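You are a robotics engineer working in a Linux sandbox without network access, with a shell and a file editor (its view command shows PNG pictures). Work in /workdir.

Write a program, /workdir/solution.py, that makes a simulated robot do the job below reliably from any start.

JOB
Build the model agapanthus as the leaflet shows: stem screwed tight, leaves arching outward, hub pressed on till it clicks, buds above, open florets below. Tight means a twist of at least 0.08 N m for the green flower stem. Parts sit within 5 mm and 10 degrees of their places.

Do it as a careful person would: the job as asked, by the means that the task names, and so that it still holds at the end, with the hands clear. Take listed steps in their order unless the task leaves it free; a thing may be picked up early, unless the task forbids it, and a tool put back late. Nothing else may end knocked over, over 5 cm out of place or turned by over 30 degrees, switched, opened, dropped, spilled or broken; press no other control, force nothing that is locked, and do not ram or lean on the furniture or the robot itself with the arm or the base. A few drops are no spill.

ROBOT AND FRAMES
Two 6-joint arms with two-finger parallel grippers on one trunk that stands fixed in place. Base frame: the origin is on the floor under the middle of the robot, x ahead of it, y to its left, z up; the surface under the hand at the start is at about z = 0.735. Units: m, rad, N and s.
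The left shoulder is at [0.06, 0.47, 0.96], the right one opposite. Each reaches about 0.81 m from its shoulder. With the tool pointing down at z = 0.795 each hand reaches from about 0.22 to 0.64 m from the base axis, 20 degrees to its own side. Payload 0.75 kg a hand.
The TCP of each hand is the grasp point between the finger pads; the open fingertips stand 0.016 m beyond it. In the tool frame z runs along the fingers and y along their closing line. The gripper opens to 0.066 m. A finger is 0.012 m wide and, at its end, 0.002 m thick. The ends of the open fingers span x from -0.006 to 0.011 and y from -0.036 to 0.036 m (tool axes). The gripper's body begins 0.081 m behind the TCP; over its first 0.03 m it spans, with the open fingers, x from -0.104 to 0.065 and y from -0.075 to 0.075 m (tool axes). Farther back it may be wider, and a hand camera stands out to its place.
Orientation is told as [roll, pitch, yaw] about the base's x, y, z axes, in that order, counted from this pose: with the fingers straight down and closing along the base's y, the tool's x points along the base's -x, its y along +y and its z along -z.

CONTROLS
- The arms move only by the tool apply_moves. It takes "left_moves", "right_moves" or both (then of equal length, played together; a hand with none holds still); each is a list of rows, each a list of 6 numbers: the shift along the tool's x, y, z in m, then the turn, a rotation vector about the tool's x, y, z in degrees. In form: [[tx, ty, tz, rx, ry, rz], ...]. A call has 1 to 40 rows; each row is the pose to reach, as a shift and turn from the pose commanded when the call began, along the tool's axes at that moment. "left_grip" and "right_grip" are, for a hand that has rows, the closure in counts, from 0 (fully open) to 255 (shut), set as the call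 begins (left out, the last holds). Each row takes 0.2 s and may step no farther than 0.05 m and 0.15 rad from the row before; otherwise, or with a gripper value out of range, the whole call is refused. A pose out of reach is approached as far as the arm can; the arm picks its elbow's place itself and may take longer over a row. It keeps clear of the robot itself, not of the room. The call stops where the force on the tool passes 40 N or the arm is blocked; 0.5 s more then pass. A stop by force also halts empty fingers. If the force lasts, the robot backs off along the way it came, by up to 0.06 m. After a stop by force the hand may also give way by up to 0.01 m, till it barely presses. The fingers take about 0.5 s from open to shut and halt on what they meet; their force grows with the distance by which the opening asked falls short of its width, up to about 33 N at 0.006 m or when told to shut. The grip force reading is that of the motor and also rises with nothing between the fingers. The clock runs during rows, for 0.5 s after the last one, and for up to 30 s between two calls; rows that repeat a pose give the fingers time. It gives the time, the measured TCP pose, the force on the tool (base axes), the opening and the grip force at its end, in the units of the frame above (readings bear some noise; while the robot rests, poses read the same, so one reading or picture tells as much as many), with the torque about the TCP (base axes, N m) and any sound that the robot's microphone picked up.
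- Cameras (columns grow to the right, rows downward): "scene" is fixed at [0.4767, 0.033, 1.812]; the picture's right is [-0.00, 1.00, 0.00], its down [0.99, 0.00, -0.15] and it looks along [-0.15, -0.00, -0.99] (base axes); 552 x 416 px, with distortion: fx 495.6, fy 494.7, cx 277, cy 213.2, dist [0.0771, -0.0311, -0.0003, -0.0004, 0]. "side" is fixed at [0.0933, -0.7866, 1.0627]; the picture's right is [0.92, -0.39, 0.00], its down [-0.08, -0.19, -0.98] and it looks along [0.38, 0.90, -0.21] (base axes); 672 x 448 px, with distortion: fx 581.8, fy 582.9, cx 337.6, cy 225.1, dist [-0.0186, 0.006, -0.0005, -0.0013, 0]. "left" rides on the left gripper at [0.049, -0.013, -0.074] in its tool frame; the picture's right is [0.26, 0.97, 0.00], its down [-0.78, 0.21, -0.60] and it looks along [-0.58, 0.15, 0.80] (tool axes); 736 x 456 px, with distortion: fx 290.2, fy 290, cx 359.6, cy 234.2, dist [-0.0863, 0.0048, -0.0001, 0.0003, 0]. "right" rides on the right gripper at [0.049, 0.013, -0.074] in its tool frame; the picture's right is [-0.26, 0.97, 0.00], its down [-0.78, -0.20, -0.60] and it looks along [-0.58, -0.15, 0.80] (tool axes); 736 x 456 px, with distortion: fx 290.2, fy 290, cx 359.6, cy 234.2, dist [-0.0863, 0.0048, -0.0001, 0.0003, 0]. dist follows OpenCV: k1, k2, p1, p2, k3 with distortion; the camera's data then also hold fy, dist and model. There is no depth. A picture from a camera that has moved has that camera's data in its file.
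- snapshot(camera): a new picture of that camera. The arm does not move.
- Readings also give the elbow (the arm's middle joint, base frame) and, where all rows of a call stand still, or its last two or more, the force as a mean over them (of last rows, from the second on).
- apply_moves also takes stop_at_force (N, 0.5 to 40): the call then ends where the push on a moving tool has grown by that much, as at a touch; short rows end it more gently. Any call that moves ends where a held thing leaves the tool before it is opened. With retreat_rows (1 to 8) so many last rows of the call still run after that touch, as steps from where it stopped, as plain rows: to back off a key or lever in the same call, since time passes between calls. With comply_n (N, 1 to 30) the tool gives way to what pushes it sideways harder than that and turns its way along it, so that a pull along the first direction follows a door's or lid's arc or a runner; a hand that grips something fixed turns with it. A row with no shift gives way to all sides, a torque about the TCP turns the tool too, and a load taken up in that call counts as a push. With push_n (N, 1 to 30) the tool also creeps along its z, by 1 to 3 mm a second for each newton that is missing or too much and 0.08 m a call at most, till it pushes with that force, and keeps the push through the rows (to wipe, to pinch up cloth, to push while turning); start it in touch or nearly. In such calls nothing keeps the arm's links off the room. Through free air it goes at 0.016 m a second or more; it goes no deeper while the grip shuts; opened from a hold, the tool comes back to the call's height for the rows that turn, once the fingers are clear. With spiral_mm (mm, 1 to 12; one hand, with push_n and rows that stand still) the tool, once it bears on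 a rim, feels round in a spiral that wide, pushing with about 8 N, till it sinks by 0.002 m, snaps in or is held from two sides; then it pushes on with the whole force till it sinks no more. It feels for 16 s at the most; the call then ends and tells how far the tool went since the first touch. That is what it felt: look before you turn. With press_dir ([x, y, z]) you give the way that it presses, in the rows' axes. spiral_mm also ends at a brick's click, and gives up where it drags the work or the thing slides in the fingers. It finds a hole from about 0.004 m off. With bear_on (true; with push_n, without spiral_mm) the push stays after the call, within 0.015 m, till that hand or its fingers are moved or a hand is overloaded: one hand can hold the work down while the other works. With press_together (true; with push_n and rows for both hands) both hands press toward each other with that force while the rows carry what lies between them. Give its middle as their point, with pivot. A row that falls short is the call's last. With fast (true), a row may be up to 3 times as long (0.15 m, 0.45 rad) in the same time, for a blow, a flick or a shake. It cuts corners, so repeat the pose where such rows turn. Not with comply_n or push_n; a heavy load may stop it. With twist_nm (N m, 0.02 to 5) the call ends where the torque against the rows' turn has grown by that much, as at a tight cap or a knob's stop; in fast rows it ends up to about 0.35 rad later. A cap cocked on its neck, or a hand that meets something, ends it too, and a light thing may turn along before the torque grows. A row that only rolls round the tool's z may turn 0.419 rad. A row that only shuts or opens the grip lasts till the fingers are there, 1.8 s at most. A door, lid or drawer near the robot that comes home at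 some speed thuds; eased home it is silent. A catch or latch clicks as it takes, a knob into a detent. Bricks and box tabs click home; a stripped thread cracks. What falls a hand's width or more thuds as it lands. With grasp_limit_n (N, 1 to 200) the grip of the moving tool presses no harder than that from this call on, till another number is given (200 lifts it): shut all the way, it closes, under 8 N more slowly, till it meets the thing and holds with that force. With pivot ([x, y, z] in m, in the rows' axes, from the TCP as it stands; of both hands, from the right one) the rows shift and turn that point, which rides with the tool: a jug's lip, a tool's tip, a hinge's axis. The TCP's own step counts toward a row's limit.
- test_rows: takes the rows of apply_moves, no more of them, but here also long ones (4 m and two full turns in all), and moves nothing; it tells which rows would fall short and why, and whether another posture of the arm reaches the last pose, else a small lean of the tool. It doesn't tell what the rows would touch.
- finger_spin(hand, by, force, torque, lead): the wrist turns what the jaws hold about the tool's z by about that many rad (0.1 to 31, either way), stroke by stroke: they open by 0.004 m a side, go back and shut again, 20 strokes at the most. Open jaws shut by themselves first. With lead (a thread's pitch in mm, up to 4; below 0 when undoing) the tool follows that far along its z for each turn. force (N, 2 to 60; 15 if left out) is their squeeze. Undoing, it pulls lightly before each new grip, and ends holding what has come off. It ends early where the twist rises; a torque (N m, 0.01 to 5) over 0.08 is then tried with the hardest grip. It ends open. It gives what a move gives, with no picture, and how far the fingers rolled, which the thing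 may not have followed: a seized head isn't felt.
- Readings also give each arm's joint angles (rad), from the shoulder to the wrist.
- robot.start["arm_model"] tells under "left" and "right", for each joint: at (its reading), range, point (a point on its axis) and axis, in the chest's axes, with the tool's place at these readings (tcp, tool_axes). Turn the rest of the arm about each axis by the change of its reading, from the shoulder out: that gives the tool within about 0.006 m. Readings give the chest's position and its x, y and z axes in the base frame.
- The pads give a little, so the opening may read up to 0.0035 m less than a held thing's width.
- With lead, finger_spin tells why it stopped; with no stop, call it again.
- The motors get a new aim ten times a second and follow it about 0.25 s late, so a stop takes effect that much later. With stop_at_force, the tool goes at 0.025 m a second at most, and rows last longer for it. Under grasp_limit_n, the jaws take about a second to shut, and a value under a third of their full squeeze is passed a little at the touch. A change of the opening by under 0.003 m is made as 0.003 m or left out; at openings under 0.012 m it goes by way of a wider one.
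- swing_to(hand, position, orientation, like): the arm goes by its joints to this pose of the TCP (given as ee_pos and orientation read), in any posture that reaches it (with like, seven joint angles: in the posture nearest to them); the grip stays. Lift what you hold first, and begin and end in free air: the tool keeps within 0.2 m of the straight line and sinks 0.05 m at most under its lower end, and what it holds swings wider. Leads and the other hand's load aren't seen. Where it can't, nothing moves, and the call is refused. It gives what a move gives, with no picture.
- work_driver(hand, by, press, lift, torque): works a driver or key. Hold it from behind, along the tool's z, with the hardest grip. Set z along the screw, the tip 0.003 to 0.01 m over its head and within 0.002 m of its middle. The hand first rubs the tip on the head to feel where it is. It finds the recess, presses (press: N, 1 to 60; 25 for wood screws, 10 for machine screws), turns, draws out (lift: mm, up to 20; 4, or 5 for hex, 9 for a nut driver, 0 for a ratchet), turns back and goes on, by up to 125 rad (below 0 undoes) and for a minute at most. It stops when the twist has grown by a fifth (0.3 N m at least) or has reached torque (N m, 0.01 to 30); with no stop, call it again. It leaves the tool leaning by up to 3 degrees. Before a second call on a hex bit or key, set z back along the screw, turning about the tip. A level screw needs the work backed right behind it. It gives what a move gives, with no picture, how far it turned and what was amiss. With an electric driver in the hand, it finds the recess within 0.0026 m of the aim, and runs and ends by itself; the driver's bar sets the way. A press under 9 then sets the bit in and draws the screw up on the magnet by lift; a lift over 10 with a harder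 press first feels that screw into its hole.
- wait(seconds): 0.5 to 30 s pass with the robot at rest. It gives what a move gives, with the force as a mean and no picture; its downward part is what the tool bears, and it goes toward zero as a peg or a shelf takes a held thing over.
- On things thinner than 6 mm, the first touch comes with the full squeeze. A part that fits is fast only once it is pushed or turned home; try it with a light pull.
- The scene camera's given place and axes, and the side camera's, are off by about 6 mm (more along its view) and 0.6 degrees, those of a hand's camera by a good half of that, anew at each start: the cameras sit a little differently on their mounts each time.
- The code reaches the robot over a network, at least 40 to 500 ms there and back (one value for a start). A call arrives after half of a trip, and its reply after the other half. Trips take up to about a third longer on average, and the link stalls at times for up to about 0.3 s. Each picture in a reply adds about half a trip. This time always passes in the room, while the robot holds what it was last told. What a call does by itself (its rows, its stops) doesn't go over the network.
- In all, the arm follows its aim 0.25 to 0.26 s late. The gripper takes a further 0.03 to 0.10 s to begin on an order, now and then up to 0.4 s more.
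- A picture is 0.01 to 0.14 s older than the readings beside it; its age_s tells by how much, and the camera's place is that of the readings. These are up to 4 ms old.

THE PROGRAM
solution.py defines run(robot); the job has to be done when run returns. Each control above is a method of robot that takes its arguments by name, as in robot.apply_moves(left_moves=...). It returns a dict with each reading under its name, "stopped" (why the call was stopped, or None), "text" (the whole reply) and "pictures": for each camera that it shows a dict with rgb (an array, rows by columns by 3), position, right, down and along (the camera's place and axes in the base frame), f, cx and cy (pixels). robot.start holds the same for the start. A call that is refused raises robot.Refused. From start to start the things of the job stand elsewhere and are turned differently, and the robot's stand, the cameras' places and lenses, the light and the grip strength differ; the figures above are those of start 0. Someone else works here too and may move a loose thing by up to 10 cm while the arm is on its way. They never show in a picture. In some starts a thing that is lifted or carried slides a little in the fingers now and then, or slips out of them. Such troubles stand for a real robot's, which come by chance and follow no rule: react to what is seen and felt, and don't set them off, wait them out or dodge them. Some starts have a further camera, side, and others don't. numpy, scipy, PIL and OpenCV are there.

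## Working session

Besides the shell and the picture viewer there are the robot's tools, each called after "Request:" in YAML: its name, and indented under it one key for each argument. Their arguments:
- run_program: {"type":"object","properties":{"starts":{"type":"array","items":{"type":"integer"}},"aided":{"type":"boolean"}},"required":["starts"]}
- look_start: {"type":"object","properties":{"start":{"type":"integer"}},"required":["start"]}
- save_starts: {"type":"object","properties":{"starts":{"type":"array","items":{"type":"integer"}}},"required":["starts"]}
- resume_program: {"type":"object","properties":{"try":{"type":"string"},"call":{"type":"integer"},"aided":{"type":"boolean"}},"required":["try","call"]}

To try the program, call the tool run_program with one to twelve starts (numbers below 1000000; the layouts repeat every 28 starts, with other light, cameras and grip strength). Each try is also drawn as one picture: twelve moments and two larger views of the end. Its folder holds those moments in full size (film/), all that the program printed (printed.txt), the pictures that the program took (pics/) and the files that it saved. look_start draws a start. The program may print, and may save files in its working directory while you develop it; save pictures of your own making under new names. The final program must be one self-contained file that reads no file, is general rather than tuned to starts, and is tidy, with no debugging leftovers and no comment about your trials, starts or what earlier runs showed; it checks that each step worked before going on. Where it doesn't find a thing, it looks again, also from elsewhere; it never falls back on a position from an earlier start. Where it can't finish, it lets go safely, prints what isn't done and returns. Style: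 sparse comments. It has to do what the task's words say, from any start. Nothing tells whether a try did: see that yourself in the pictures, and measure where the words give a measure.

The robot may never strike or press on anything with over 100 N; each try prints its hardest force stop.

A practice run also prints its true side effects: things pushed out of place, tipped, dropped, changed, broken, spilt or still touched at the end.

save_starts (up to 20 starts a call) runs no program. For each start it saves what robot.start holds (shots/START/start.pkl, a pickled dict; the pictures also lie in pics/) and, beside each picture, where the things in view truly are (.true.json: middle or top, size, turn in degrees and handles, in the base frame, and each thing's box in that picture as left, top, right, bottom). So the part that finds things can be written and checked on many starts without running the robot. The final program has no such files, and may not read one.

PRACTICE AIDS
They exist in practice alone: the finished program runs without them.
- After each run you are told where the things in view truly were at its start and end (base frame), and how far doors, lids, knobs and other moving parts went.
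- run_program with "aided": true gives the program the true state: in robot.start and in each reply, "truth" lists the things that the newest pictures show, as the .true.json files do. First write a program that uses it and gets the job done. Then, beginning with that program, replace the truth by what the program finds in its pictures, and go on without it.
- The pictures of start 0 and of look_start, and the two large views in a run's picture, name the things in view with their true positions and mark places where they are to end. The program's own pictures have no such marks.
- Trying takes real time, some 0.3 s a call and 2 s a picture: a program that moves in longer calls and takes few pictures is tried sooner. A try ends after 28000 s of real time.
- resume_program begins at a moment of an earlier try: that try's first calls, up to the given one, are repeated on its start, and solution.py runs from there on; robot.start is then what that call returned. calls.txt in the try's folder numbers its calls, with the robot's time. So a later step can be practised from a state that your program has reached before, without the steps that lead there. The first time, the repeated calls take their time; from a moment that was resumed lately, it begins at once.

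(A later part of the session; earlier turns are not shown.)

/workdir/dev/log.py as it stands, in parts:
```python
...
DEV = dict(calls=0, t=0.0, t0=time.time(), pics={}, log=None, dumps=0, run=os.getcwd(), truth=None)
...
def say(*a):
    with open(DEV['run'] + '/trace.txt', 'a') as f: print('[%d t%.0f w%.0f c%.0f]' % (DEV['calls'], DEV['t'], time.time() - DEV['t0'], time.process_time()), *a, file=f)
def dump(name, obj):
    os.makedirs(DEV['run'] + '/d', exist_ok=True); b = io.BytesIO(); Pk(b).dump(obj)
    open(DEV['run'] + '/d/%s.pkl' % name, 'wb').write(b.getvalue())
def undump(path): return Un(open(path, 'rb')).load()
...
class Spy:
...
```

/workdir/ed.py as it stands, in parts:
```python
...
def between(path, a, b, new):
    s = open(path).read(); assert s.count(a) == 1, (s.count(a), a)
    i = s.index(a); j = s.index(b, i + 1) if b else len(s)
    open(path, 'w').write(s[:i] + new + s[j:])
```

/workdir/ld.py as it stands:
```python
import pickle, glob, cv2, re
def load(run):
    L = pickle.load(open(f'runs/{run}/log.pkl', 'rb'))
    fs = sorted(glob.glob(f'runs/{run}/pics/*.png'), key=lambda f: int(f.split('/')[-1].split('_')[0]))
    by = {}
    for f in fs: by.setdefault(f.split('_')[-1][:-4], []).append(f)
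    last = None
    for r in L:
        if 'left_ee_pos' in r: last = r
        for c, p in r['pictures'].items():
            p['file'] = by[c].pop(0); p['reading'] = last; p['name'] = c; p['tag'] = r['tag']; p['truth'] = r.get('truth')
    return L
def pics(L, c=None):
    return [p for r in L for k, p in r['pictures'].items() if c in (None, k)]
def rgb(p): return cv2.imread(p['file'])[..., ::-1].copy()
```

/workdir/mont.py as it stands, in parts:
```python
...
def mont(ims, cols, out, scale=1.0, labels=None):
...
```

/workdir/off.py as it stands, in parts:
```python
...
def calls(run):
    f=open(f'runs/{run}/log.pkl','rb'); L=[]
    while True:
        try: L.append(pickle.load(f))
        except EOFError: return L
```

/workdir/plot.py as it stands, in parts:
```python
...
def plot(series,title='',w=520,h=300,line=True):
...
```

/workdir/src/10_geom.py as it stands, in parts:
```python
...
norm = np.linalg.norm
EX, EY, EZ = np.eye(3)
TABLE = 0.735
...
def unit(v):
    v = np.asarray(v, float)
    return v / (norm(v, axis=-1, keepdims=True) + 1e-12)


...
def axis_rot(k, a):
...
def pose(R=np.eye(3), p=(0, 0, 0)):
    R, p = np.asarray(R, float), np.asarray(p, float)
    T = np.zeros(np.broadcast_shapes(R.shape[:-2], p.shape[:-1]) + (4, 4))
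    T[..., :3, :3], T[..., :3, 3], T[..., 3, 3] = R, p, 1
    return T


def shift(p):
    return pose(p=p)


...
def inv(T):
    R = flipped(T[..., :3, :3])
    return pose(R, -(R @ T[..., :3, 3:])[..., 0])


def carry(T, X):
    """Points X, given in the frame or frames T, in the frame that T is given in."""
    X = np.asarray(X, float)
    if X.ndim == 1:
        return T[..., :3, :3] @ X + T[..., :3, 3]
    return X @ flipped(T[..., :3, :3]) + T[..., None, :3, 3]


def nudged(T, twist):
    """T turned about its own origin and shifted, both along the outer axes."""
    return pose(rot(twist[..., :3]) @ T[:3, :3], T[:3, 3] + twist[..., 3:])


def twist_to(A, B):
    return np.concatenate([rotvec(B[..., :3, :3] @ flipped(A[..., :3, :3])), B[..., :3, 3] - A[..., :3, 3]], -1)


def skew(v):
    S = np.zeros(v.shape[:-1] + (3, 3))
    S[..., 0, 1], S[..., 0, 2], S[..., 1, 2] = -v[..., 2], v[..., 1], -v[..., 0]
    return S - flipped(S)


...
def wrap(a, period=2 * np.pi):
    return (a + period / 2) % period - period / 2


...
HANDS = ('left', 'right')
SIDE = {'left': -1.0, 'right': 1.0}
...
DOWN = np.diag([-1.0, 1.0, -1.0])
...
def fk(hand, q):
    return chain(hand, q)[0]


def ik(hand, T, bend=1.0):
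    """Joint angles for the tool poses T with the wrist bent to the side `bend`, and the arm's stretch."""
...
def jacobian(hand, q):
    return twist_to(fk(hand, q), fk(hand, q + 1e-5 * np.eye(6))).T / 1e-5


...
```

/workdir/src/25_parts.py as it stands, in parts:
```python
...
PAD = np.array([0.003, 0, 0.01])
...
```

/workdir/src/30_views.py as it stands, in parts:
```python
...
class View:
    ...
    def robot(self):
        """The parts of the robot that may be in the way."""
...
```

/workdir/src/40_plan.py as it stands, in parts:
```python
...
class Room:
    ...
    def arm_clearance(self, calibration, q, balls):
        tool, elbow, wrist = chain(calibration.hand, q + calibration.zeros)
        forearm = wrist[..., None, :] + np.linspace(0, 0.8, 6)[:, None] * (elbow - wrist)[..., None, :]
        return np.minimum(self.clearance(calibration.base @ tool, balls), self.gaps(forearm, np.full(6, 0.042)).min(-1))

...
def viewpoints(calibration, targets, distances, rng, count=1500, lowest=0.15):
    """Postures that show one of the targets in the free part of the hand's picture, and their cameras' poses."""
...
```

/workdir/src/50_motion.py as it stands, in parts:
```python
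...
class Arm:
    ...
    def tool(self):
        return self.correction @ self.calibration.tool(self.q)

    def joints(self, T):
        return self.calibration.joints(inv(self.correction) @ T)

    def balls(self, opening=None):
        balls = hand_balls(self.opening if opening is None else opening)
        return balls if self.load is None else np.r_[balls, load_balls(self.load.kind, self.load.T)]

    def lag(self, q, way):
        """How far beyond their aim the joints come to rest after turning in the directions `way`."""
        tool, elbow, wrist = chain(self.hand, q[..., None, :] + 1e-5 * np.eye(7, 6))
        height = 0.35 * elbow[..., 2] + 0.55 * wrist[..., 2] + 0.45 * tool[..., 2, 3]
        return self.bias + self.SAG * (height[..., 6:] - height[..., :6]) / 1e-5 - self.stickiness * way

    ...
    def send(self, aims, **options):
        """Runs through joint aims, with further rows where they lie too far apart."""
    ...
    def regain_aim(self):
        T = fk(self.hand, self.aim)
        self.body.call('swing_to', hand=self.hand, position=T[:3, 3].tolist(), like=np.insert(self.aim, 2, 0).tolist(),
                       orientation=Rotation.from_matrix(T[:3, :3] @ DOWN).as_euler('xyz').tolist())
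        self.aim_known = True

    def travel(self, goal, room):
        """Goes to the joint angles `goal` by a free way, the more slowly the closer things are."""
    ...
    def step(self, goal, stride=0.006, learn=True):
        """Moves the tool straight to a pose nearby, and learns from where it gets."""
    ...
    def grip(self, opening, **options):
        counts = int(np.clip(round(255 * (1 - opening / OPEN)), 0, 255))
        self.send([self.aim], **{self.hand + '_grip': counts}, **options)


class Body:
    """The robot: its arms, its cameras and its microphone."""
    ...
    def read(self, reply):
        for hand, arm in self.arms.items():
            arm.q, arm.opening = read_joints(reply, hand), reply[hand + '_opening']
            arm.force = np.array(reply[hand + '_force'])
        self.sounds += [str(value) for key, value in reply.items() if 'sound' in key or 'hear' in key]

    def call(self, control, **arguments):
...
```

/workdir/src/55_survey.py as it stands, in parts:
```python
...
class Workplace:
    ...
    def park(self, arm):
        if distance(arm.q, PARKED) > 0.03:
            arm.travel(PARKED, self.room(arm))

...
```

```bash
cd /workdir && cat dev/log.py dev/p2.py dev/p3.py off.py build.py ed.py plot.py mont.py
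```

```text
# ---- development only
import pickle, time, io, os, sys, traceback, zlib
np.set_printoptions(precision=4, suppress=True, linewidth=200)
DEV = dict(calls=0, t=0.0, t0=time.time(), pics={}, log=None, dumps=0, run=os.getcwd(), truth=None)
SHARED = {k: v for k, v in list(globals().items()) if isinstance(v, Kind)}
SHARED.update({k + '.mesh': v.mesh for k, v in list(SHARED.items())})
SHARED.update({k: v for k, v in list(globals().items()) if isinstance(v, type) and v.__module__ == Kind.__module__})
IDS = {id(v): k for k, v in SHARED.items()}
class Pk(pickle.Pickler):
    def persistent_id(s, o): return 'robot' if o is DEV.get('robot', s) else IDS.get(id(o))
class Un(pickle.Unpickler):
    def persistent_load(s, k): return DEV.get('robot') if k == 'robot' else SHARED[k]
def say(*a):
    with open(DEV['run'] + '/trace.txt', 'a') as f: print('[%d t%.0f w%.0f c%.0f]' % (DEV['calls'], DEV['t'], time.time() - DEV['t0'], time.process_time()), *a, file=f)
def dump(name, obj):
    os.makedirs(DEV['run'] + '/d', exist_ok=True); b = io.BytesIO(); Pk(b).dump(obj)
    open(DEV['run'] + '/d/%s.pkl' % name, 'wb').write(b.getvalue())
def undump(path): return Un(open(path, 'rb')).load()
def _vget(s): return {k: v for k, v in vars(s).items() if k not in ('rgb', 'maps', 'free', 'robot', 'image')}
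def _vset(s, d):
    import glob
    vars(s).update(d); s.maps = {}
    s.file = sorted(glob.glob('%s/pics/*_%s.png' % (s.run, s.name)), key=lambda f: int(f.split('/')[-1].split('_')[0]))[s.number]
    s.rgb = cv2.imread(s.file)[..., ::-1].copy()
View.__getstate__, View.__setstate__ = _vget, _vset
_vinit = View.__init__
def _vi(s, picture, name, *a): _vinit(s, picture, name, *a); s.number, s.run = picture.get('number', 0), DEV['run']
View.__init__ = _vi
class Spy:
    def __init__(s, robot):
        s.r, s.start, s.Refused = robot, robot.start, robot.Refused
        DEV['log'] = open('log.pkl', 'wb'); DEV['robot'] = s
        import glob
        for f in glob.glob('pics/*.png'): c = f.split('_')[-1][:-4]; DEV['pics'][c] = DEV['pics'].get(c, 0) + 1
    def __getattr__(s, name):
        def f(**a):
            try: r = getattr(s.r, name)(**a)
            except s.Refused as e: say('REFUSED', name, e); raise
            DEV['calls'] += 1; DEV['t'] = r.get('t', DEV['t'])
            for c, p in (r.get('pictures') or {}).items(): p['number'] = DEV['pics'].get(c, 0); DEV['pics'][c] = p['number'] + 1
            if r.get('truth'): DEV['truth'] = r['truth']
            extra = {k: v for k, v in r.items() if v and k not in ('t', 'text', 'pictures', 'truth') and not k.startswith(('left_', 'right_', 'chest', 'left joints', 'right joints'))}
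            if extra: say(name, extra)
            d = {k: v for k, v in r.items() if k != 'pictures'}; d.update(call=name, args=a, n=DEV['calls']); pickle.dump(d, DEV['log']); DEV['log'].flush()
            return r
        return f
def hook(owner, name, after=None, before=None):
    get, put = (owner.__getitem__, owner.__setitem__) if isinstance(owner, dict) else (lambda n: getattr(owner, n), lambda n, v: setattr(owner, n, v))
    old = get(name)
    def f(*a, **k):
        if before: before(*a, **k)
        r = old(*a, **k)
        if after: after(r, *a, **k)
        return r
    put(name, f)
def show(t): return '%s %s z%s yaw %.0f%s' % (t.kind.name, (t.T[:3, 3] * 1e3).round(1), t.T[:3, 2].round(2), np.degrees(heading(t.T)), ' in ' + t.holder if t.holder else '')
def run(robot):
    body = Body(Spy(robot)); w = Workplace(body)
    hook(Workplace, 'search', before=lambda s, v: (say('search'), dump('search', (s, v))), after=lambda *a: say('searched'))
    hook(Landmarks, 'adjust', after=lambda r, *a: say('landmarks', r))
    hook(Arm, 'travel', after=lambda r, s, g, room: say('travel', s.hand, ((s.q - g) * 1e3).round(0)))
    hook(globals(), 'settle', after=lambda r, rig, t, *a, **k: say('settle', show(t), round(r, 2)))
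    w.survey()
    dump('survey', w); print('calls', DEV['calls'], 'missing', [k.name for k in w.missing()], time.time() - DEV['t0'], time.process_time())
    for h in HANDS: say(h, (body.rig.arms[h].errors * 1e3).round(1))
    rng = np.random.default_rng(1); N = []
    for hand, arm in body.arms.items():
        for k in range(3):
            q, _ = viewpoints(arm.calibration, [0.42, -SIDE[hand] * 0.05, 0.96], (0.09, 0.1), rng)
            room = w.room(arm); q = q[room.arm_clearance(arm.calibration, q, arm.balls() + [0, 0, 0, .02]) > 0.029]
            arm.travel(q[0], room); T = arm.calibration.tool(q[0])
            for j in range(5):
                T = shift(unit(rng.normal(size=3)) * 0.008) @ T; E = []
                for i in range(6):
                    arm.reach(T, 1e-5, tries=1); E.append((carry(arm.tool, PAD) - carry(T, PAD)) * 1e3)
                say('fine', hand, norm(E, axis=1).round(1), np.array(E)[:, 2].round(1), (arm.bias * 1e3).round(0), round(arm.stickiness[1] * 1e3)); N.append(E)
        w.park(arm)
    print(np.sqrt(np.mean(np.square(N), 0)).round(2).T)
def run(robot):
    body = Body(Spy(robot)); R = []
    base = {'left': np.array([0.45, 0.45, 1.1, 0.4, 0.9, 0.3]), 'right': np.array([0.2, 0.1, 1.7, -0.5, 0.6, 0.3])}
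    for h, a in body.arms.items(): a.aim = base[h].copy(); a.regain_aim()
    def go(tag, *ds):
        args = {}
        for h, a in body.arms.items():
            rows = twist_to(np.eye(4), inv(fk(h, a.aim)) @ fk(h, base[h] + np.array(ds))); a.aim = base[h] + ds[-1]
            args[h + '_moves'] = np.c_[rows[:, 3:], np.degrees(rows[:, :3])].tolist()
        r = body.call('apply_moves', **args)
        R.append((tag, ds[-1], {h: (a.q - base[h], jacobian(h, a.q).T @ np.r_[r[h + '_ft_torque'], r[h + '_force']]) for h, a in body.arms.items()}))
    E = np.eye(6) * 1e-3
    tri = lambda n: list(range(0, n)) + list(range(n, -n, -1)) + list(range(-n, 1))
    for j, s, n in ((2, 2, 13), (4, 2, 10), (1, 3, 13), (5, 3, 7), (0, 1, 8)):
        for k in tri(n): go(j, E[j] * k * s)
    d = E @ [10, 45, 25, 20, 20, 20]
    for k in range(10): go('rep', d * 0.5, d); go('rep', d * .5, 0 * d)
    pickle.dump(R, open('R.pkl', 'wb'))
import glob, pickle, os, time
for f in sorted(glob.glob('src/*.py')): exec(compile(open(f).read(), f, 'exec'))
from ld import load, pics, rgb as _rgb
from mont import mont
np.set_printoptions(precision=4, suppress=True, linewidth=200)
NOM = {'left': pose(rot([-0.54388, -0.41898, 1.26332]), [0.049, -0.013, -0.074]), 'right': pose(rot([-0.44805, -0.58337, 1.75938]), [0.049, 0.013, -0.074])}
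def mkviews(run):
    L = load(run); rig = Rig(NOM); V = []; fixed = {}; cache = {}
    for p in pics(L):
        r = p['reading']; st = {}
        for h in HANDS:
            if (id(r), h) not in cache: cache[id(r), h] = Station((0.001, 0.0003), calibration=rig.arms[h], q=read_joints(r, h))
            st[h] = cache[id(r), h]
        if p['name'] not in HANDS: st[p['name']] = fixed.setdefault(p['name'], Station((0.012, 0.008), given_pose(p)))
        v = View(dict(p, rgb=_rgb(p)), p['name'], st, {h: r[h + '_opening'] for h in HANDS}); v.tag = p['tag']; v.file = p['file']; v.truth = p['truth']
        V.append(v)
    return L, rig, V
def ortho(v, T, xr, yr, res=0.0005):
    g = grid(np.arange(*yr, res), np.arange(*xr, res)); X = carry(T, np.c_[g[:, 1], g[:, 0], 0 * g[:, 0]])
    uv = v.project(X).reshape(len(np.arange(*yr, res)), -1, 2).astype(np.float32)
    return cv2.remap(v.rgb, uv, None, cv2.INTER_CUBIC)[..., ::-1], cv2.remap(v.free, uv, None, cv2.INTER_NEAREST)
def calviews(run):
    L,rig,V=mkviews(run)
    HV=[v for v in V if v.name in HANDS]
    rig.mean,rig.certainty,dev,pts=pickle.load(open(f'runs/{run}/cal.pkl','rb'))
    for h,e in zip(HANDS,rig.mean.reshape(2,18)):
        rig.arms[h].set(e.copy())
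        m=np.percentile([cv2.cvtColor(v.rgb,cv2.COLOR_RGB2GRAY) for v in HV if v.name==h],75,axis=0)
        for v in HV:
            if v.name==h: v.free=cv2.erode((m>75).astype(np.uint8),np.ones((5,5)))
    for v,d in zip(HV,dev): v.station.deviation=d
    for v in V:
        for s in v.stations.values(): s.refresh()
    return L,rig,V,pts
def mosaic(V,T,xr,yr,res,near=8,gridstep=0.01):
    c=carry(T,[np.mean(xr),np.mean(yr),0])
    O=[(norm(v.T[:3,3]-c)/max(0.05,abs(unit(v.T[:3,3]-c)@T[:3,2])),ortho(v,T,xr,yr,res)) for v in V]
    O=sorted([o for o in O if o[1][1].mean()>0.6],key=lambda o:o[0])[:near]
    A=np.array([np.where(m[...,None]>0,i,np.nan) for _,(i,m) in O])
    im=np.nan_to_num(np.nanmedian(A,0)).astype(np.uint8).copy()
    ticks(im,xr,yr,res,gridstep)
    return im
def ticks(im,xr,yr,res,gs):
    for x in np.arange(np.ceil(xr[0]/gs),xr[1]/gs):
        for y in np.arange(np.ceil(yr[0]/gs),yr[1]/gs):
            cv2.circle(im,(int(round((x*gs-xr[0])/res)),int(round((y*gs-yr[0])/res))),3 if x==0 and y==0 else 2 if x%5==0 and y%5==0 else 1,(0,0,255),-1)
def calls(run):
    f=open(f'runs/{run}/log.pkl','rb'); L=[]
    while True:
        try: L.append(pickle.load(f))
        except EOFError: return L
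import sys, glob
files = sorted(glob.glob('/workdir/src/*.py')) + ['/workdir/dev/%s.py' % n for n in sys.argv[1:]]
open('/workdir/solution.py', 'w').write(''.join(open(f).read() for f in files))
compile(open('/workdir/solution.py').read(), 'solution.py', 'exec')
def sub(path, *pairs):
    s = open(path).read()
    for a, b in zip(pairs[::2], pairs[1::2]):
        assert s.count(a) == 1, (s.count(a), a)
        s = s.replace(a, b)
    open(path, 'w').write(s)
def between(path, a, b, new):
    s = open(path).read(); assert s.count(a) == 1, (s.count(a), a)
    i = s.index(a); j = s.index(b, i + 1) if b else len(s)
    open(path, 'w').write(s[:i] + new + s[j:])
import numpy as np, cv2
COL=[(0,0,255),(0,160,0),(255,0,0),(0,140,255),(200,0,200),(160,160,0),(0,0,0)]
def plot(series,title='',w=520,h=300,line=True):
    im=np.full((h,w,3),255,np.uint8); X=np.concatenate([s[0] for s in series]); Y=np.concatenate([s[1] for s in series])
    x0,x1,y0,y1=X.min(),X.max()+1e-9,Y.min(),Y.max()+1e-9
    f=lambda x,y:np.c_[45+(np.asarray(x)-x0)/(x1-x0)*(w-55),h-20-(np.asarray(y)-y0)/(y1-y0)*(h-40)].astype(np.int32)
    def tk(a,b):
        s=10**np.floor(np.log10((b-a)/3)); s*=1 if (b-a)/s<8 else 2 if (b-a)/s<16 else 5
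        return np.arange(np.ceil(a/s),b/s)*s
    for y in tk(y0,y1): p=f([x0,x1],[y,y]); cv2.polylines(im,[p],False,(220,220,220)); cv2.putText(im,'%g'%round(y,6),(2,int(p[0,1])+4),0,.4,(0,0,0))
    for x in tk(x0,x1): p=f([x,x],[y0,y1]); cv2.polylines(im,[p],False,(220,220,220)); cv2.putText(im,'%g'%round(x,6),(int(p[0,0])-8,h-5),0,.4,(0,0,0))
    for k,(x,y) in enumerate(series):
        p=f(x,y)
        if line: cv2.polylines(im,[p],False,COL[k%7],1,cv2.LINE_AA)
        for u in p: cv2.circle(im,(int(u[0]),int(u[1])),2,COL[k%7],-1)
    cv2.putText(im,title,(60,14),0,.5,(0,0,0)); return im
import sys, cv2, numpy as np
def mont(ims, cols, out, scale=1.0, labels=None):
    h=max(i.shape[0] for i in ims); w=max(i.shape[1] for i in ims)
    rows=(len(ims)+cols-1)//cols
    M=np.zeros((rows*h,cols*w,3),np.uint8)
    for k,i in enumerate(ims):
        r,c=divmod(k,cols); M[r*h:r*h+i.shape[0],c*w:c*w+i.shape[1]]=i
        if labels: cv2.putText(M,str(labels[k]),(c*w+5,r*h+20),cv2.FONT_HERSHEY_SIMPLEX,0.6,(0,255,255),2)
    if scale!=1: M=cv2.resize(M,None,fx=scale,fy=scale,interpolation=cv2.INTER_AREA if scale<1 else cv2.INTER_CUBIC)
    cv2.imwrite(out,M)
```

View /workdir/start0/pics/000_scene.png

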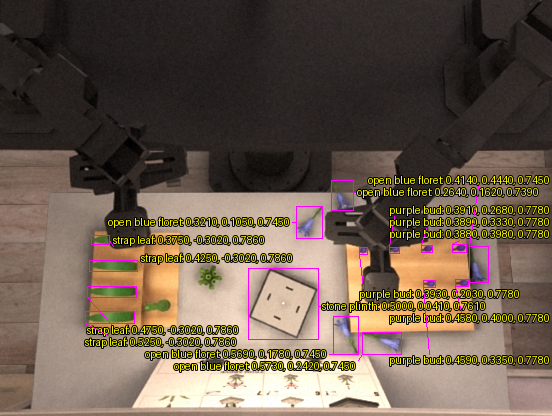

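View /workdir/start0/pics/000_side.png

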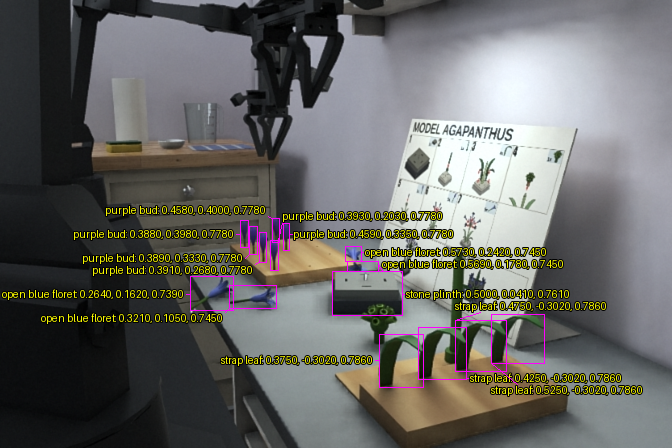

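```bash
cd /workdir && ls v runs runs/008_start0 runs/008_start0/pics | head -100; cat shots/0/pics/*scene*.true.json | head -c 1500
```

```text
runs:
003_start0
004_start0
004_start13
004_start6
005_start13
006_start0
006_start6
007_start0
008_start0
009_start0

runs/008_start0:
calls.txt
d
film
film.png
log.pkl
pics
printed.txt
solution.py
trace.txt

runs/008_start0/pics:
000_left.json
000_left.png
000_right.json
000_right.png
000_scene.json
000_scene.png
000_side.json
000_side.png
010_left.json
010_left.png
012_left.json
012_left.png
015_left.json
015_left.png
017_left.json
017_left.png
020_left.json
020_left.png
024_left.json
024_left.png
027_left.json
027_left.png
029_left.json
029_left.png
030_left.json
030_left.png
033_left.json
033_left.png
035_left.json
035_left.png
038_left.json
038_left.png
042_right.json
042_right.png
045_right.json
045_right.png
047_right.json
047_right.png
050_right.json
050_right.png
052_right.json
052_right.png
055_right.json
055_right.png
058_right.json
058_right.png
060_right.json
060_right.png
061_right.json
061_right.png
064_right.json
064_right.png
066_right.json
066_right.png
069_right.json
069_right.png
071_scene.json
071_scene.png
072_side.json
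072_side.png

v:
a.png
b.png
occ.npy
sc0.png
sc1.png
side.png
{"time_s": 0.0, "things": [{"name": "stone plinth", "centre": [0.5, 0.041, 0.761], "size": [0.11, 0.11, 0.052], "yaw": -113.0, "tilt": 0, "foot_top_z": [0.735, 0.787], "box": [248, 268, 318, 339]}, {"name": "strap leaf", "centre": [0.375, -0.302, 0.786], "size": [0.072, 0.02, 0.095], "yaw": -90.0, "tilt": 1, "foot_top_z": [0.738, 0.834], "box": [91, 235, 109, 244]}, {"name": "strap leaf", "centre": [0.425, -0.302, 0.786], "size": [0.072, 0.02, 0.095], "yaw": -90.0, "tilt": 1, "foot_top_z": [0.738, 0.834], "box": [89, 260, 137, 271]}, {"name": "strap leaf", "centre": [0.475, -0.302, 0.786], "size": [0.072, 0.02, 0.095], "yaw": -90.0, "tilt": 1, "foot_top_z": [0.738, 0.834], "box": [87, 286, 136, 297]}, {"name": "strap leaf", "centre": [0.525, -0.302, 0.786], "size": [0.072, 0.02, 0.095], "yaw": -90.0, "tilt": 1, "foot_top_z": [0.738, 0.834], "box": [85, 311, 134, 323]}, {"name": "purple bud", "centre": [0.388, 0.398, 0.778], "size": [0.014, 0.013, 0.078], "yaw": -88.0, "tilt": 0, "foot_top_z": [0.739, 0.816], "box": [452, 244, 466, 252]}, {"name": "purple bud", "centre": [0.389, 0.333, 0.778], "size": [0.014, 0.013, 0.078], "yaw": -88.0, "tilt": 0, "foot_top_z": [0.739, 0.816], "box": [421, 245, 432, 252]}, {"name": "purple bud", "centre": [0.391, 0.268, 0.778], "size": [0.014, 0.013, 0.078], "yaw": -88.0, "tilt": 0, "foot_top_z": [0.739, 0.816], "box": [389, 247, 399, 253]}, {"name": "purple bud", "centre": [0.393, 0.203, 0.778], "size": [0.014, 0.013, 0.078], "yaw": -88.0, "
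```

```bash
cd /workdir && cat > t16.py <<'E'
from off import *
from plot import plot
R=pickle.load(open('runs/009_start0/R.pkl','rb'))
ims=[]
base = {'left': np.array([0.45, 0.45, 1.1, 0.4, 0.9, 0.3]), 'right': np.array([0.2, 0.1, 1.7, -0.5, 0.6, 0.3])}
for h in HANDS:
    S=[r for r in R if r[0] in (2,1,4)]
    c=np.array([r[1] for r in S])*1e3; q=np.array([r[2][h][0] for r in S])*1e3; n=np.arange(len(S))
    ims.append(plot([(n,q[:,1]),(n,q[:,2]),(n,q[:,4]),(n,c[:,1]),(n,c[:,2]),(n,c[:,4])],h+' q1 red q2 green q4 blue; cmds orange, magenta, cyan',1300,420))
mont(ims,1,'v/a.png')
E
python t16.py
```

```text
(no output)
```

View /workdir/v/a.png

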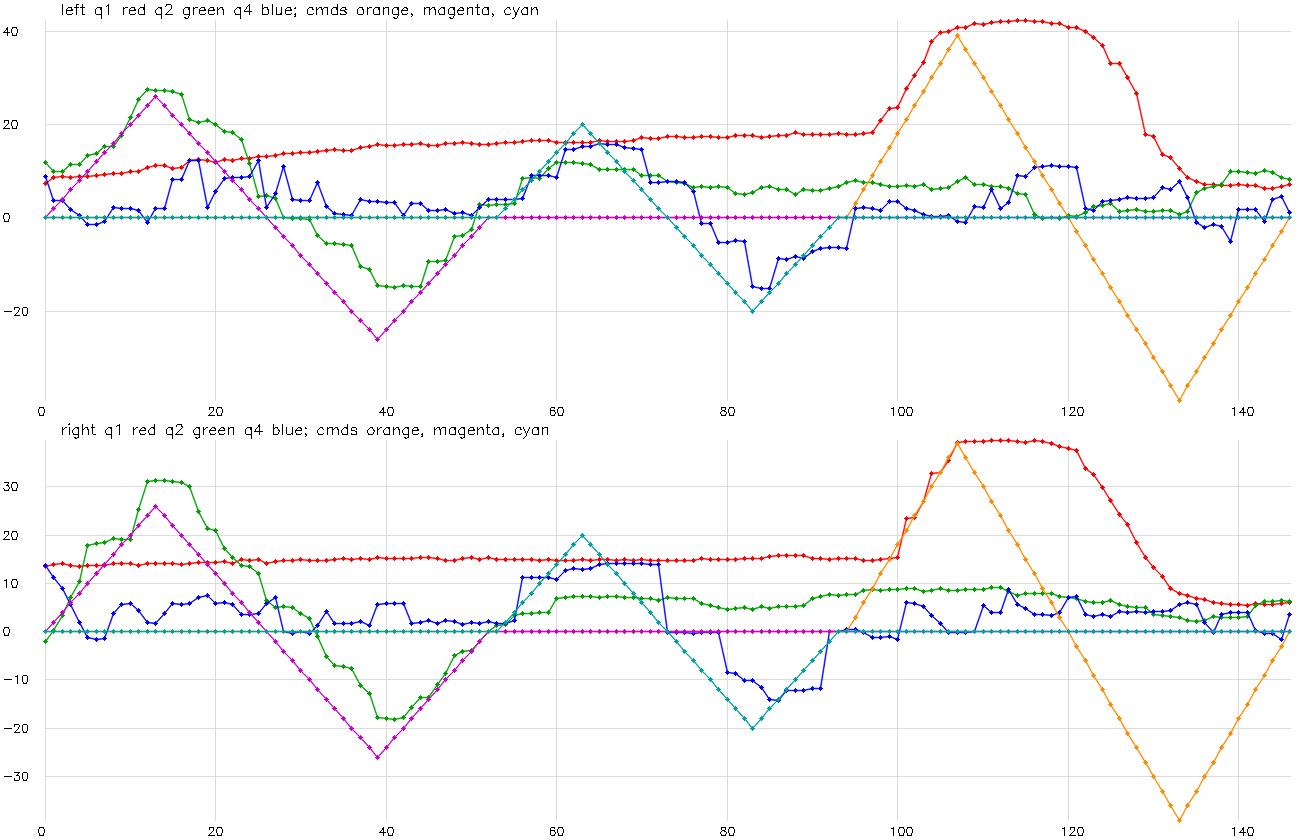

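```bash
cd /workdir && cat > t16.py <<'E'
from off import *
from plot import plot
R=pickle.load(open('runs/009_start0/R.pkl','rb'))
ims=[]
for h in HANDS:
    S=[r for r in R if r[0] in (2,4)]
    c=np.array([r[1] for r in S])*1e3; q=np.array([r[2][h][0] for r in S])*1e3; n=np.arange(len(S)); t=np.array([r[2][h][1] for r in S])*1e3
    ims.append(plot([(n,c[:,4]-q[:,4]),(n,t[:,4]/37)],h+' cmd-q4 red, tau/37 green',650,300))
    S=[r for r in R if r[0] in (5,0)]
    c=np.array([r[1] for r in S])*1e3; q=np.array([r[2][h][0] for r in S])*1e3; n=np.arange(len(S)); t=np.array([r[2][h][1] for r in S])*1e3
    ims.append(plot([(n,q[:,0]),(n,q[:,3]),(n,q[:,5]),(n,c[:,0]),(n,c[:,5])],h+' q0 red q3 green q5 blue',650,300))
mont(ims,2,'v/a.png')
E
python t16.py
```

```text
(no output)
```

View /workdir/v/a.png

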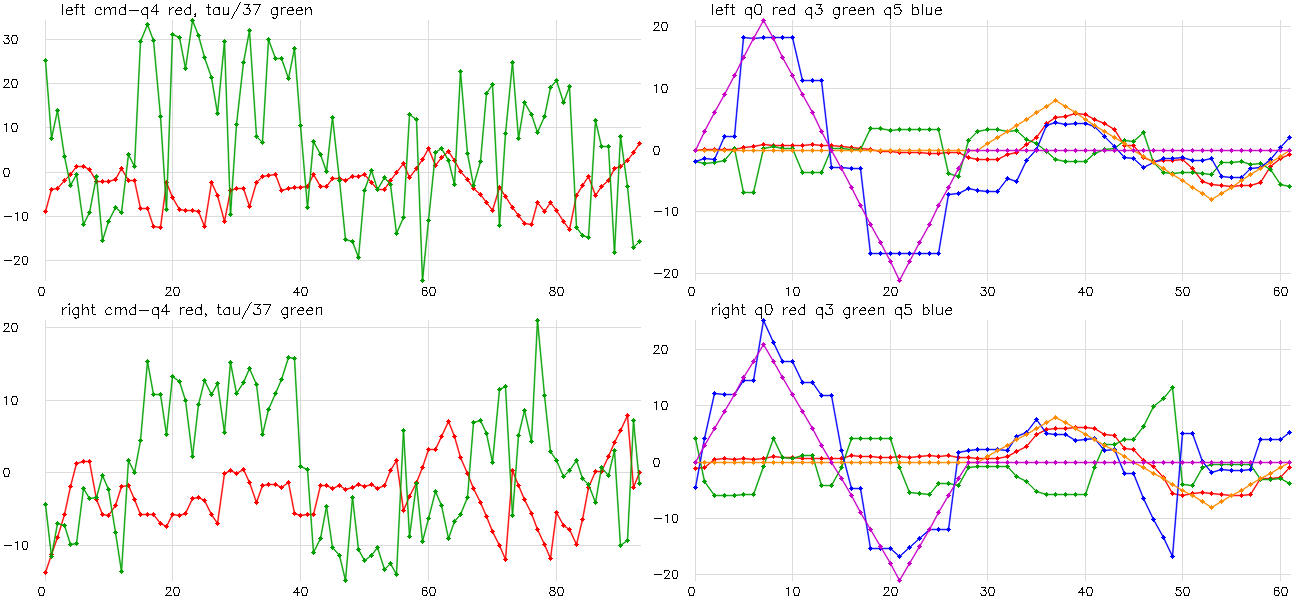

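```bash
cd /workdir
python - <<'E'
from ed import *
between('src/50_motion.py', '    def step(self, goal', '    def grip(self', '''    def step(self, goal, stride=0.006, learn=True):
        """Moves the tool straight to a pose nearby, and learns from where it gets."""
        twist = twist_to(self.tool, goal)
        count = 1 + int(max(norm(twist[3:]), 0.12 * norm(twist[:3])) / stride)
        path = self.q + wrap(self.joints(nudged(self.tool, np.linspace(0, 1, count + 1)[:, None] * twist))[0] - self.q)
        way = np.clip(np.diff(path, axis=0) * count / 0.003, -1, 1)
        self.send(path[1:] - self.lag(path[1:], way))
        if learn:
            miss = np.clip(self.q - path[-1], -0.008, 0.008)
            self.bias = np.clip(self.bias + [0.1, 0.3, 0.1, 0.1, 0.1, 0.1] * miss, -0.02, 0.02)
            self.stickiness[1] = np.clip(self.stickiness[1] - 0.3 * miss[1] * way[-1, 1], 0.008, 0.03)

    def nudge(self, move, point=PAD):
        """Shifts a point of the tool by a few millimetres without the shoulder, which sticks the most."""
        J = jacobian(self.hand, self.q + self.calibration.zeros)
        J = np.r_[0.03 * J[:3], J[3:] - skew(self.tool[:3, :3] @ point) @ J[:3]] * [1, 0, 1, 1, 1, 1]
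        aim = self.aim + np.linalg.pinv(J) @ np.r_[0, 0, 0, move]
        aim[1] = self.q[1] - self.lag(self.q, 0)[1]
        self.send([aim])

    def reach(self, goal, tolerance=0.001, point=PAD, tries=8):
        """Brings a point of the tool to where the pose `goal` puts it; returns how far off it stays."""
        for _ in range(tries):
            miss = carry(goal, point) - carry(self.tool, point)
            if norm(miss) > 0.0045 or norm(twist_to(self.tool, goal)[:3]) > 0.04:
                self.step(goal)
            elif norm(miss) > tolerance:
                self.nudge(0.8 * miss, point)
        return norm(carry(goal, point) - carry(self.tool, point))

''')
E
cat >> dev/log.py <<'E'
def restore(robot, path):
    Spy(robot); w = undump('/workdir/runs/' + path + '.pkl'); b = w.body if hasattr(w, 'body') else w.place.body; b.read(robot.start); return w
E
cat > dev/p2.py <<'E'
def run(robot):
    w = restore(robot, '008_start0/d/survey'); body = w.body
    rng = np.random.default_rng(1); N = []; M = []; P = []
    for hand, arm in body.arms.items():
        for k in range(3):
            q, _ = viewpoints(arm.calibration, [0.42, -SIDE[hand] * 0.05, 0.96], (0.09, 0.1), rng)
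            room = w.room(arm); q = q[room.arm_clearance(arm.calibration, q, arm.balls() + [0, 0, 0, .02]) > 0.029]
            arm.travel(q[0], room); T = arm.calibration.tool(q[0])
            for j in range(5):
                T = shift(unit(rng.normal(size=3)) * 0.012) @ T; E = []
                for i in range(5):
                    arm.reach(T, 1e-5, tries=1); E.append((carry(arm.tool, PAD) - carry(T, PAD)) * 1e3)
                d = unit(rng.normal(size=3)) * 0.004; p = carry(arm.tool, PAD); arm.nudge(d); M.append((carry(arm.tool, PAD) - p - d) * 1e3)
                say('fine', hand, norm(E, axis=1).round(1), np.array(E)[:, 2].round(1), (arm.bias * 1e3).round(0), round(arm.stickiness[1] * 1e3), (d * 1e3).round(1), M[-1].round(1), arm.q[4].round(2)); N.append(E)
        # press on the table
        spot = {'left': [0.31, 0.28, TABLE], 'right': [0.33, -0.13, TABLE]}[hand]
        arm.grip(0)
        T = pose(axis_rot(2, SIDE[hand] * 0.8) @ axis_rot(1, -0.4) @ axis_rot(0, 0.3) @ DOWN, spot) @ shift([0, 0, -0.0155])
        arm.travel(arm.joints(shift(0.03 * EZ) @ T)[0], w.room(arm)); arm.reach(shift(0.005 * EZ) @ T); arm.step(T, learn=False)
        A = fk(hand, arm.aim)
        for d in list(range(0, 41, 4)) + list(range(36, -20, -4)):
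            try: arm.send([ik(hand, shift(-d * 1e-3 * EZ) @ A)[0]])
            except Failure as e: print(e); break
            r = body.call('wait', seconds=0.6)
            tau = jacobian(hand, arm.q).T @ np.r_[r[hand + '_ft_torque'], r[hand + '_force']]
            P.append((hand, d, arm.q - arm.aim, tau)); say('press', hand, d, ((arm.tool[:3, 3] - T[:3, 3]) * 1e3).round(1), arm.force, ((arm.q - arm.aim) * 1e3).round(0), tau.round(2))
            if norm(arm.force) > 30: break
        arm.step(shift(0.04 * EZ) @ T, learn=False)
        w.park(arm)
    print(np.sqrt(np.mean(np.square(N), 0)).round(2).T, np.std(M, 0)); dump('P', P)
E
python build.py log p2; tail -3 runs/008_start0/calls.txt; sed -n 55,60p runs/008_start0/calls.txt | cut -c1-150
```

```text
245 333.4 s apply_moves
246 334.2 s apply_moves
247 342.6 s apply_moves
55 115.4 s apply_moves
56 120.4 s snapshot
57 120.5 s snapshot
58 134.6 s apply_moves
59 135.6 s apply_moves
60 136.3 s apply_moves
```

Request:
resume_program:
  try: "008_start0"
  call: 57
  aided: true

```text
start 0: the program crashed; ended at 236 s after 99 calls; force stops 1, the hardest at 67 N; side effects: none; picture: runs/010_start0/film.png
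truly, at the start (base frame, m): stone plinth middle [0.5, 0.041, 0.761], turned -113.0 degrees; strap leaf middle [0.375, -0.302, 0.786], turned -90.0 degrees; strap leaf middle [0.425, -0.302, 0.786], turned -90.0 degrees; strap leaf middle [0.475, -0.302, 0.786], turned -90.0 degrees; strap leaf middle [0.525, -0.302, 0.786], turned -90.0 degrees; purple bud middle [0.388, 0.398, 0.778], turned -88.0 degrees; purple bud middle [0.389, 0.333, 0.778], turned -88.0 degrees; purple bud middle [0.391, 0.268, 0.778], turned -88.0 degrees; purple bud middle [0.393, 0.203, 0.778], turned -88.0 degrees; purple bud middle [0.458, 0.4, 0.778], turned -88.0 degrees; purple bud middle [0.459, 0.335, 0.778], turned -88.0 degrees; open blue floret middle [0.321, 0.105, 0.745], turned 54.0 degrees; open blue floret middle [0.264, 0.162, 0.739], turned 114.0 degrees; open blue floret middle [0.414, 0.444, 0.745], turned 82.0 degrees; open blue floret middle [0.569, 0.178, 0.745], turned -66.0 degrees; open blue floret middle [0.573, 0.242, 0.745], turned 173.0 degrees
truly, at the end (base frame, m): stone plinth middle [0.5, 0.041, 0.761], turned -113.0 degrees; strap leaf middle [0.375, -0.302, 0.786], turned -90.0 degrees; strap leaf middle [0.425, -0.302, 0.786], turned -90.0 degrees; strap leaf middle [0.475, -0.302, 0.786], turned -90.0 degrees; strap leaf middle [0.525, -0.302, 0.786], turned -90.0 degrees; purple bud middle [0.388, 0.398, 0.778], turned -88.0 degrees; purple bud middle [0.389, 0.333, 0.778], turned -88.0 degrees; purple bud middle [0.391, 0.268, 0.778], turned -88.0 degrees; purple bud middle [0.393, 0.203, 0.778], turned -88.0 degrees; purple bud middle [0.458, 0.4, 0.778], turned -88.0 degrees; purple bud middle [0.459, 0.335, 0.778], turned -88.0 degrees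; open blue floret middle [0.321, 0.105, 0.745], turned 54.0 degrees; open blue floret middle [0.264, 0.162, 0.739], turned 114.0 degrees; open blue floret middle [0.414, 0.444, 0.745], turned 82.0 degrees; open blue floret middle [0.569, 0.178, 0.745], turned -66.0 degrees; open blue floret middle [0.573, 0.242, 0.745], turned 173.0 degrees
Traceback (most recent call last):
  File "solution.py", line 1490, in run
    arm.travel(arm.joints(shift(0.03 * EZ) @ T)[0], w.room(arm)); arm.reach(shift(0.005 * EZ) @ T); arm.step(T, learn=False)
                                                                                                    ~~~~~~~~^^^^^^^^^^^^^^^^
  File "solution.py", line 1222, in step
    self.send(path[1:] - self.lag(path[1:], way))
    ~~~~~~~~~^^^^^^^^^^^^^^^^^^^^^^^^^^^^^^^^^^^^
  File "solution.py", line 1189, in send
    raise Failure('the %s arm stopped: %s' % (self.hand, trouble))
<run_path>.Failure: the left arm stopped: stopped in row 1 (left hand): the force on the tool passed its limit at 67 N (the readings are from after the stop); the commanded pose is now the measured one
```

```bash
cd /workdir && cat runs/010_start0/trace.txt | cut -c1-260; ls runs/010_start0/pics | head -5; head -3 runs/010_start0/calls.txt; tail -2 runs/010_start0/calls.txt; python - <<'E'
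from off import *
L=calls('010_start0')
for r in L[-8:]: print(r['n'], r['left_ee_pos'], r['left_force'], r['left_ft_torque'], np.round(r['args'].get('left_moves')[-1],4))
print(L[-1]['text'])
E
```

```text
[7 t132 w66 c1] fine left [1.8 1.9 2.  2.  0.6] [ 1.6  1.8  1.6  1.6 -0.4] [-0. -0. -0. -0.  1. -0.] 18 [-3.4  0.8  1.9] [ 1.   0.2 -2.6] 1.63
[13 t137 w69 c2] fine left [1.6 2.2 2.4 2.3 1.3] [-0.   1.7  1.8  1.8  0.8] [ 0. -1.  0. -0.  1.  0.] 19 [ 0.1 -3.4  2.1] [-1.2  2.5 -2. ] 1.61
[19 t142 w71 c2] fine left [1.2 0.9 0.9 0.6 0.9] [-1.2 -0.7 -0.8 -0.2  0.3] [ 0. -0.  0. -0.  1. -0.] 21 [-1.6  3.1  2. ] [ 0.3 -0.3 -0.5] 1.62
[25 t147 w74 c2] fine left [1.7 1.6 0.7 0.9 1. ] [-1.3 -1.4 -0.   0.5  0.5] [-0.  1.  0. -0.  1. -1.] 20 [-2.5  1.4  2.8] [-0.2 -0.4 -1.3] 1.61
[31 t152 w76 c2] fine left [2.3 1.6 1.8 2.  1.4] [1.1 1.2 1.2 1.5 0.8] [ 0.  0.  0. -0.  2. -1.] 20 [ 0.8 -3.6  1.6] [-0.1  1.8 -2.1] 1.57
[38 t163 w82 c2] fine left [1.9 2.8 2.  2.1 1.9] [-1.4  2.6 -1.5 -1.6 -1.6] [ 0.  1.  1.  0.  1. -1.] 20 [-3.5  1.6  1.2] [-1.7  0.4 -0.6] 1.74
[44 t168 w85 c2] fine left [0.6 3.2 3.8 7.6 4.8] [-0.6  3.2 -3.7  7.5 -4.7] [ 0. -3.  2.  0. -0.  0.] 24 [ 3.1 -2.2 -1.2] [-0.8 -0.5 -1. ] 1.82
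[50 t174 w88 c2] fine left [2.2 1.8 1.8 0.3 0.4] [ 2.   1.8  1.8  0.  -0.2] [ 0. -4.  2.  1. -0.  1.] 23 [-3.7  1.6 -0. ] [ 2.4 -0.8 -0.3] 1.74
[56 t179 w90 c2] fine left [1.7 1.5 1.6 1.6 1.5] [1.4 1.4 1.5 1.5 1.4] [ 0. -6.  3.  1. -1.  1.] 21 [-3.7 -0.7 -1.3] [ 3.2  1.6 -4.5] 1.7
[62 t184 w93 c2] fine left [3.9 3.5 0.6 0.8 0.9] [-3.7 -3.5  0.6  0.7 -0.9] [ 0. -3.  2.  1. -0.  1.] 19 [-2.2 -3.3  0.7] [0.4 0.2 1.9] 1.83
[70 t200 w102 c3] fine left [1.3 1.5 1.1 1.  0.2] [-0.8  0.9  0.9  0.8  0.1] [ 1. -3.  2.  1. -0.  1.] 19 [1.2 3.2 2. ] [ 0.6  0.2 -1.9] 1.55
[76 t205 w105 c3] fine left [1.5 2.1 1.9 2.  2.3] [ 0.5 -1.8 -1.8 -1.9 -2. ] [ 1. -0.  1.  0.  1.  1.] 21 [0.9 2.6 2.9] [-2.4 -0.7  2. ] 1.53
[82 t210 w108 c3] fine left [3.9 0.6 0.7 0.7 0.6] [ 3.4 -0.5 -0.6 -0.5 -0.4] [1. 1. 0. 0. 1. 1.] 22 [-1.7  2.  -3. ] [ 1.3 -1.6  2.1] 1.45
[88 t215 w110 c3] fine left [1.1 1.3 1.3 1.5 1.3] [0.6 1.2 1.3 1.5 1. ] [ 1. -0.  0.  1.  1.  1.] 21 [ 2.5  0.2 -3.1] [-0.9  0.2 -0.9] 1.47
[94 t220 w113 c3] fine left [1.6 1.5 1.7 1.7 1.9] [-1.5  1.4  1.6  1.6  1.7] [ 1. -1.  1.  1. -0.  1.] 23 [ 2.8 -2.8 -0.4] [ 0.5 -0.2 -1. ] 1.49
[99 t236 w123 c6] apply_moves {'stopped': 'stopped in row 1 (left hand): the force on the tool passed its limit at 67 N (the readings are from after the stop); the commanded pose is now the measured one', 'stops so far': '1, the hardest at 67 N', 'stopped in r
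074_side.json
074_side.png
1 0.8 s apply_moves
2 1.6 s swing_to
3 5.0 s apply_moves
155 233.9 s apply_moves
156 235.5 s apply_moves
92 [0.4452, 0.0896, 0.9577] [-1.1, 0.7, -0.2] [0.07, 0.02, -0.02] [ 0.     -0.0001  0.0012  0.0321  0.042   0.0059]
93 [0.4457, 0.089, 0.9578] [1.4, -0.5, 0.9] [0.09, 0.09, -0.01] [-0.0001 -0.0001  0.0013  0.0122  0.0171  0.0012]
94 [0.4489, 0.086, 0.9563] [4.5, -2.4, 1.7] [0.01, 0.09, -0.07] [ 0.0031 -0.0019  0.0007  0.6847  0.8121 -0.0074]
95 [0.4485, 0.0858, 0.9557] [2.1, -0.8, 0.4] [0.0, 0.04, 0.01] [0. 0. 0. 0. 0. 0.]
96 [0.3082, 0.2802, 0.7819] [0.8, -1.6, -0.4] [0.02, -0.08, 0.07] [ -0.2777   0.0306   0.1215   8.7678 -61.2314 142.504 ]
97 [0.3043, 0.2834, 0.7541] [-9.5, 6.2, 16.6] [0.16, 0.29, 0.04] [ 0.015  -0.0079  0.0262 -0.1034  0.7532  0.3257]
98 [0.3058, 0.2824, 0.755] [-0.7, 1.3, 1.1] [-0.03, 0.11, 0.0] [-0.0081  0.0012 -0.0045 -0.3506 -1.3467 -0.4075]
99 [0.3078, 0.2846, 0.7545] [2.1, 1.7, 4.2] [0.03, 0.11, -0.01] [ 0.0106 -0.0019  0.0084  0.3081  1.3333  0.3153]
t: 235.5
left_ee_pos: [0.3078, 0.2846, 0.7545]
left_orientation: [0.307, -0.426, -0.765]
left_force: [2.1, 1.7, 4.2]
left_ft_torque: [0.03, 0.11, -0.01]
left_opening: 0.0
left_gripper_force: 0.0
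left_joint angles: [0.864, 0.36, 0.0, 2.552, -1.991, 0.38, 2.115]
left_elbow: [0.1652, 0.348, 1.2199]
right_ee_pos: [0.3812, -0.5179, 1.1318]
right_orientation: [0.0, -0.405, -0.15]
right_force: [0.3, -0.1, 0.8]
right_ft_torque: [0.01, 0.0, -0.01]
right_opening: 0.0659
right_gripper_force: 0.0
right_joint angles: [-0.148, -0.356, 0.0, 1.745, -0.002, 1.347, 0.002]
right_elbow: [0.0119, -0.463, 1.2619]
left joints allow a turn about the tool's z of: [1.396, -0.873]
chest position: [0.0001, -0.0, 0.96]
chest axes: [[1.0, 0.0, 0.0], [0.0, 1.0, 0.0], [0.0, 0.0, 1.0]]
stops so far: 1, the hardest at 67 N
stopped in row 1 (left hand): the force on the tool passed its limit at 67 N (the readings are from after the stop); the commanded pose is now the measured one
```

```bash
cd /workdir
cat > dev/p3.py <<'E'
def run(robot):
    body = Body(Spy(robot)); R = []
    base = {'left': np.array([0.45, 0.45, 1.1, 0.4, 0.9, 0.3]), 'right': np.array([0.2, 0.1, 1.7, -0.5, 0.6, 0.3])}
    for h, a in body.arms.items(): a.aim = base[h].copy(); a.regain_aim()
    def go(tag, *ds):
        args = {}
        for h, a in body.arms.items():
            rows = twist_to(np.eye(4), inv(fk(h, a.aim)) @ fk(h, base[h] + np.array(ds))); a.aim = base[h] + ds[-1]
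            args[h + '_moves'] = np.c_[rows[:, 3:], np.degrees(rows[:, :3])].tolist()
        r = body.call('apply_moves', **args)
        R.append((tag, ds[-1], {h: a.q - base[h] for h, a in body.arms.items()}, r['t']))
    def sw(tag, d):
        a = body.arms['left']; a.aim = base['left'] + d; a.regain_aim()
        R.append((tag, d, {h: a.q - base[h] for h, a in body.arms.items()}, DEV['t']))
    E = np.eye(6) * 1e-3
    tri = lambda n: list(range(0, n)) + list(range(n, -n, -1)) + list(range(-n, 1))
    for j, s, n in ((2, 3, 7), (4, 2, 7), (1, 4, 10), (5, 3, 5)):
        for k in tri(n): sw('s', E[j] * k * s)
    band = E @ [3, 20, -10, 5, 5, 5]
    for amp in (1.0, 1.4, 1.9):
        for j, s in ((1, 1.5), (2, 2), (4, 3)):
            for k in tri(3):
                d = E[j] * k * s
                go(amp, *[d + band * amp * (-1) ** i * (1 - 0.07 * i) for i in range(8)], d)
    pickle.dump(R, open('R.pkl', 'wb'))
E
python build.py log p3
```

```text
(no output)
```

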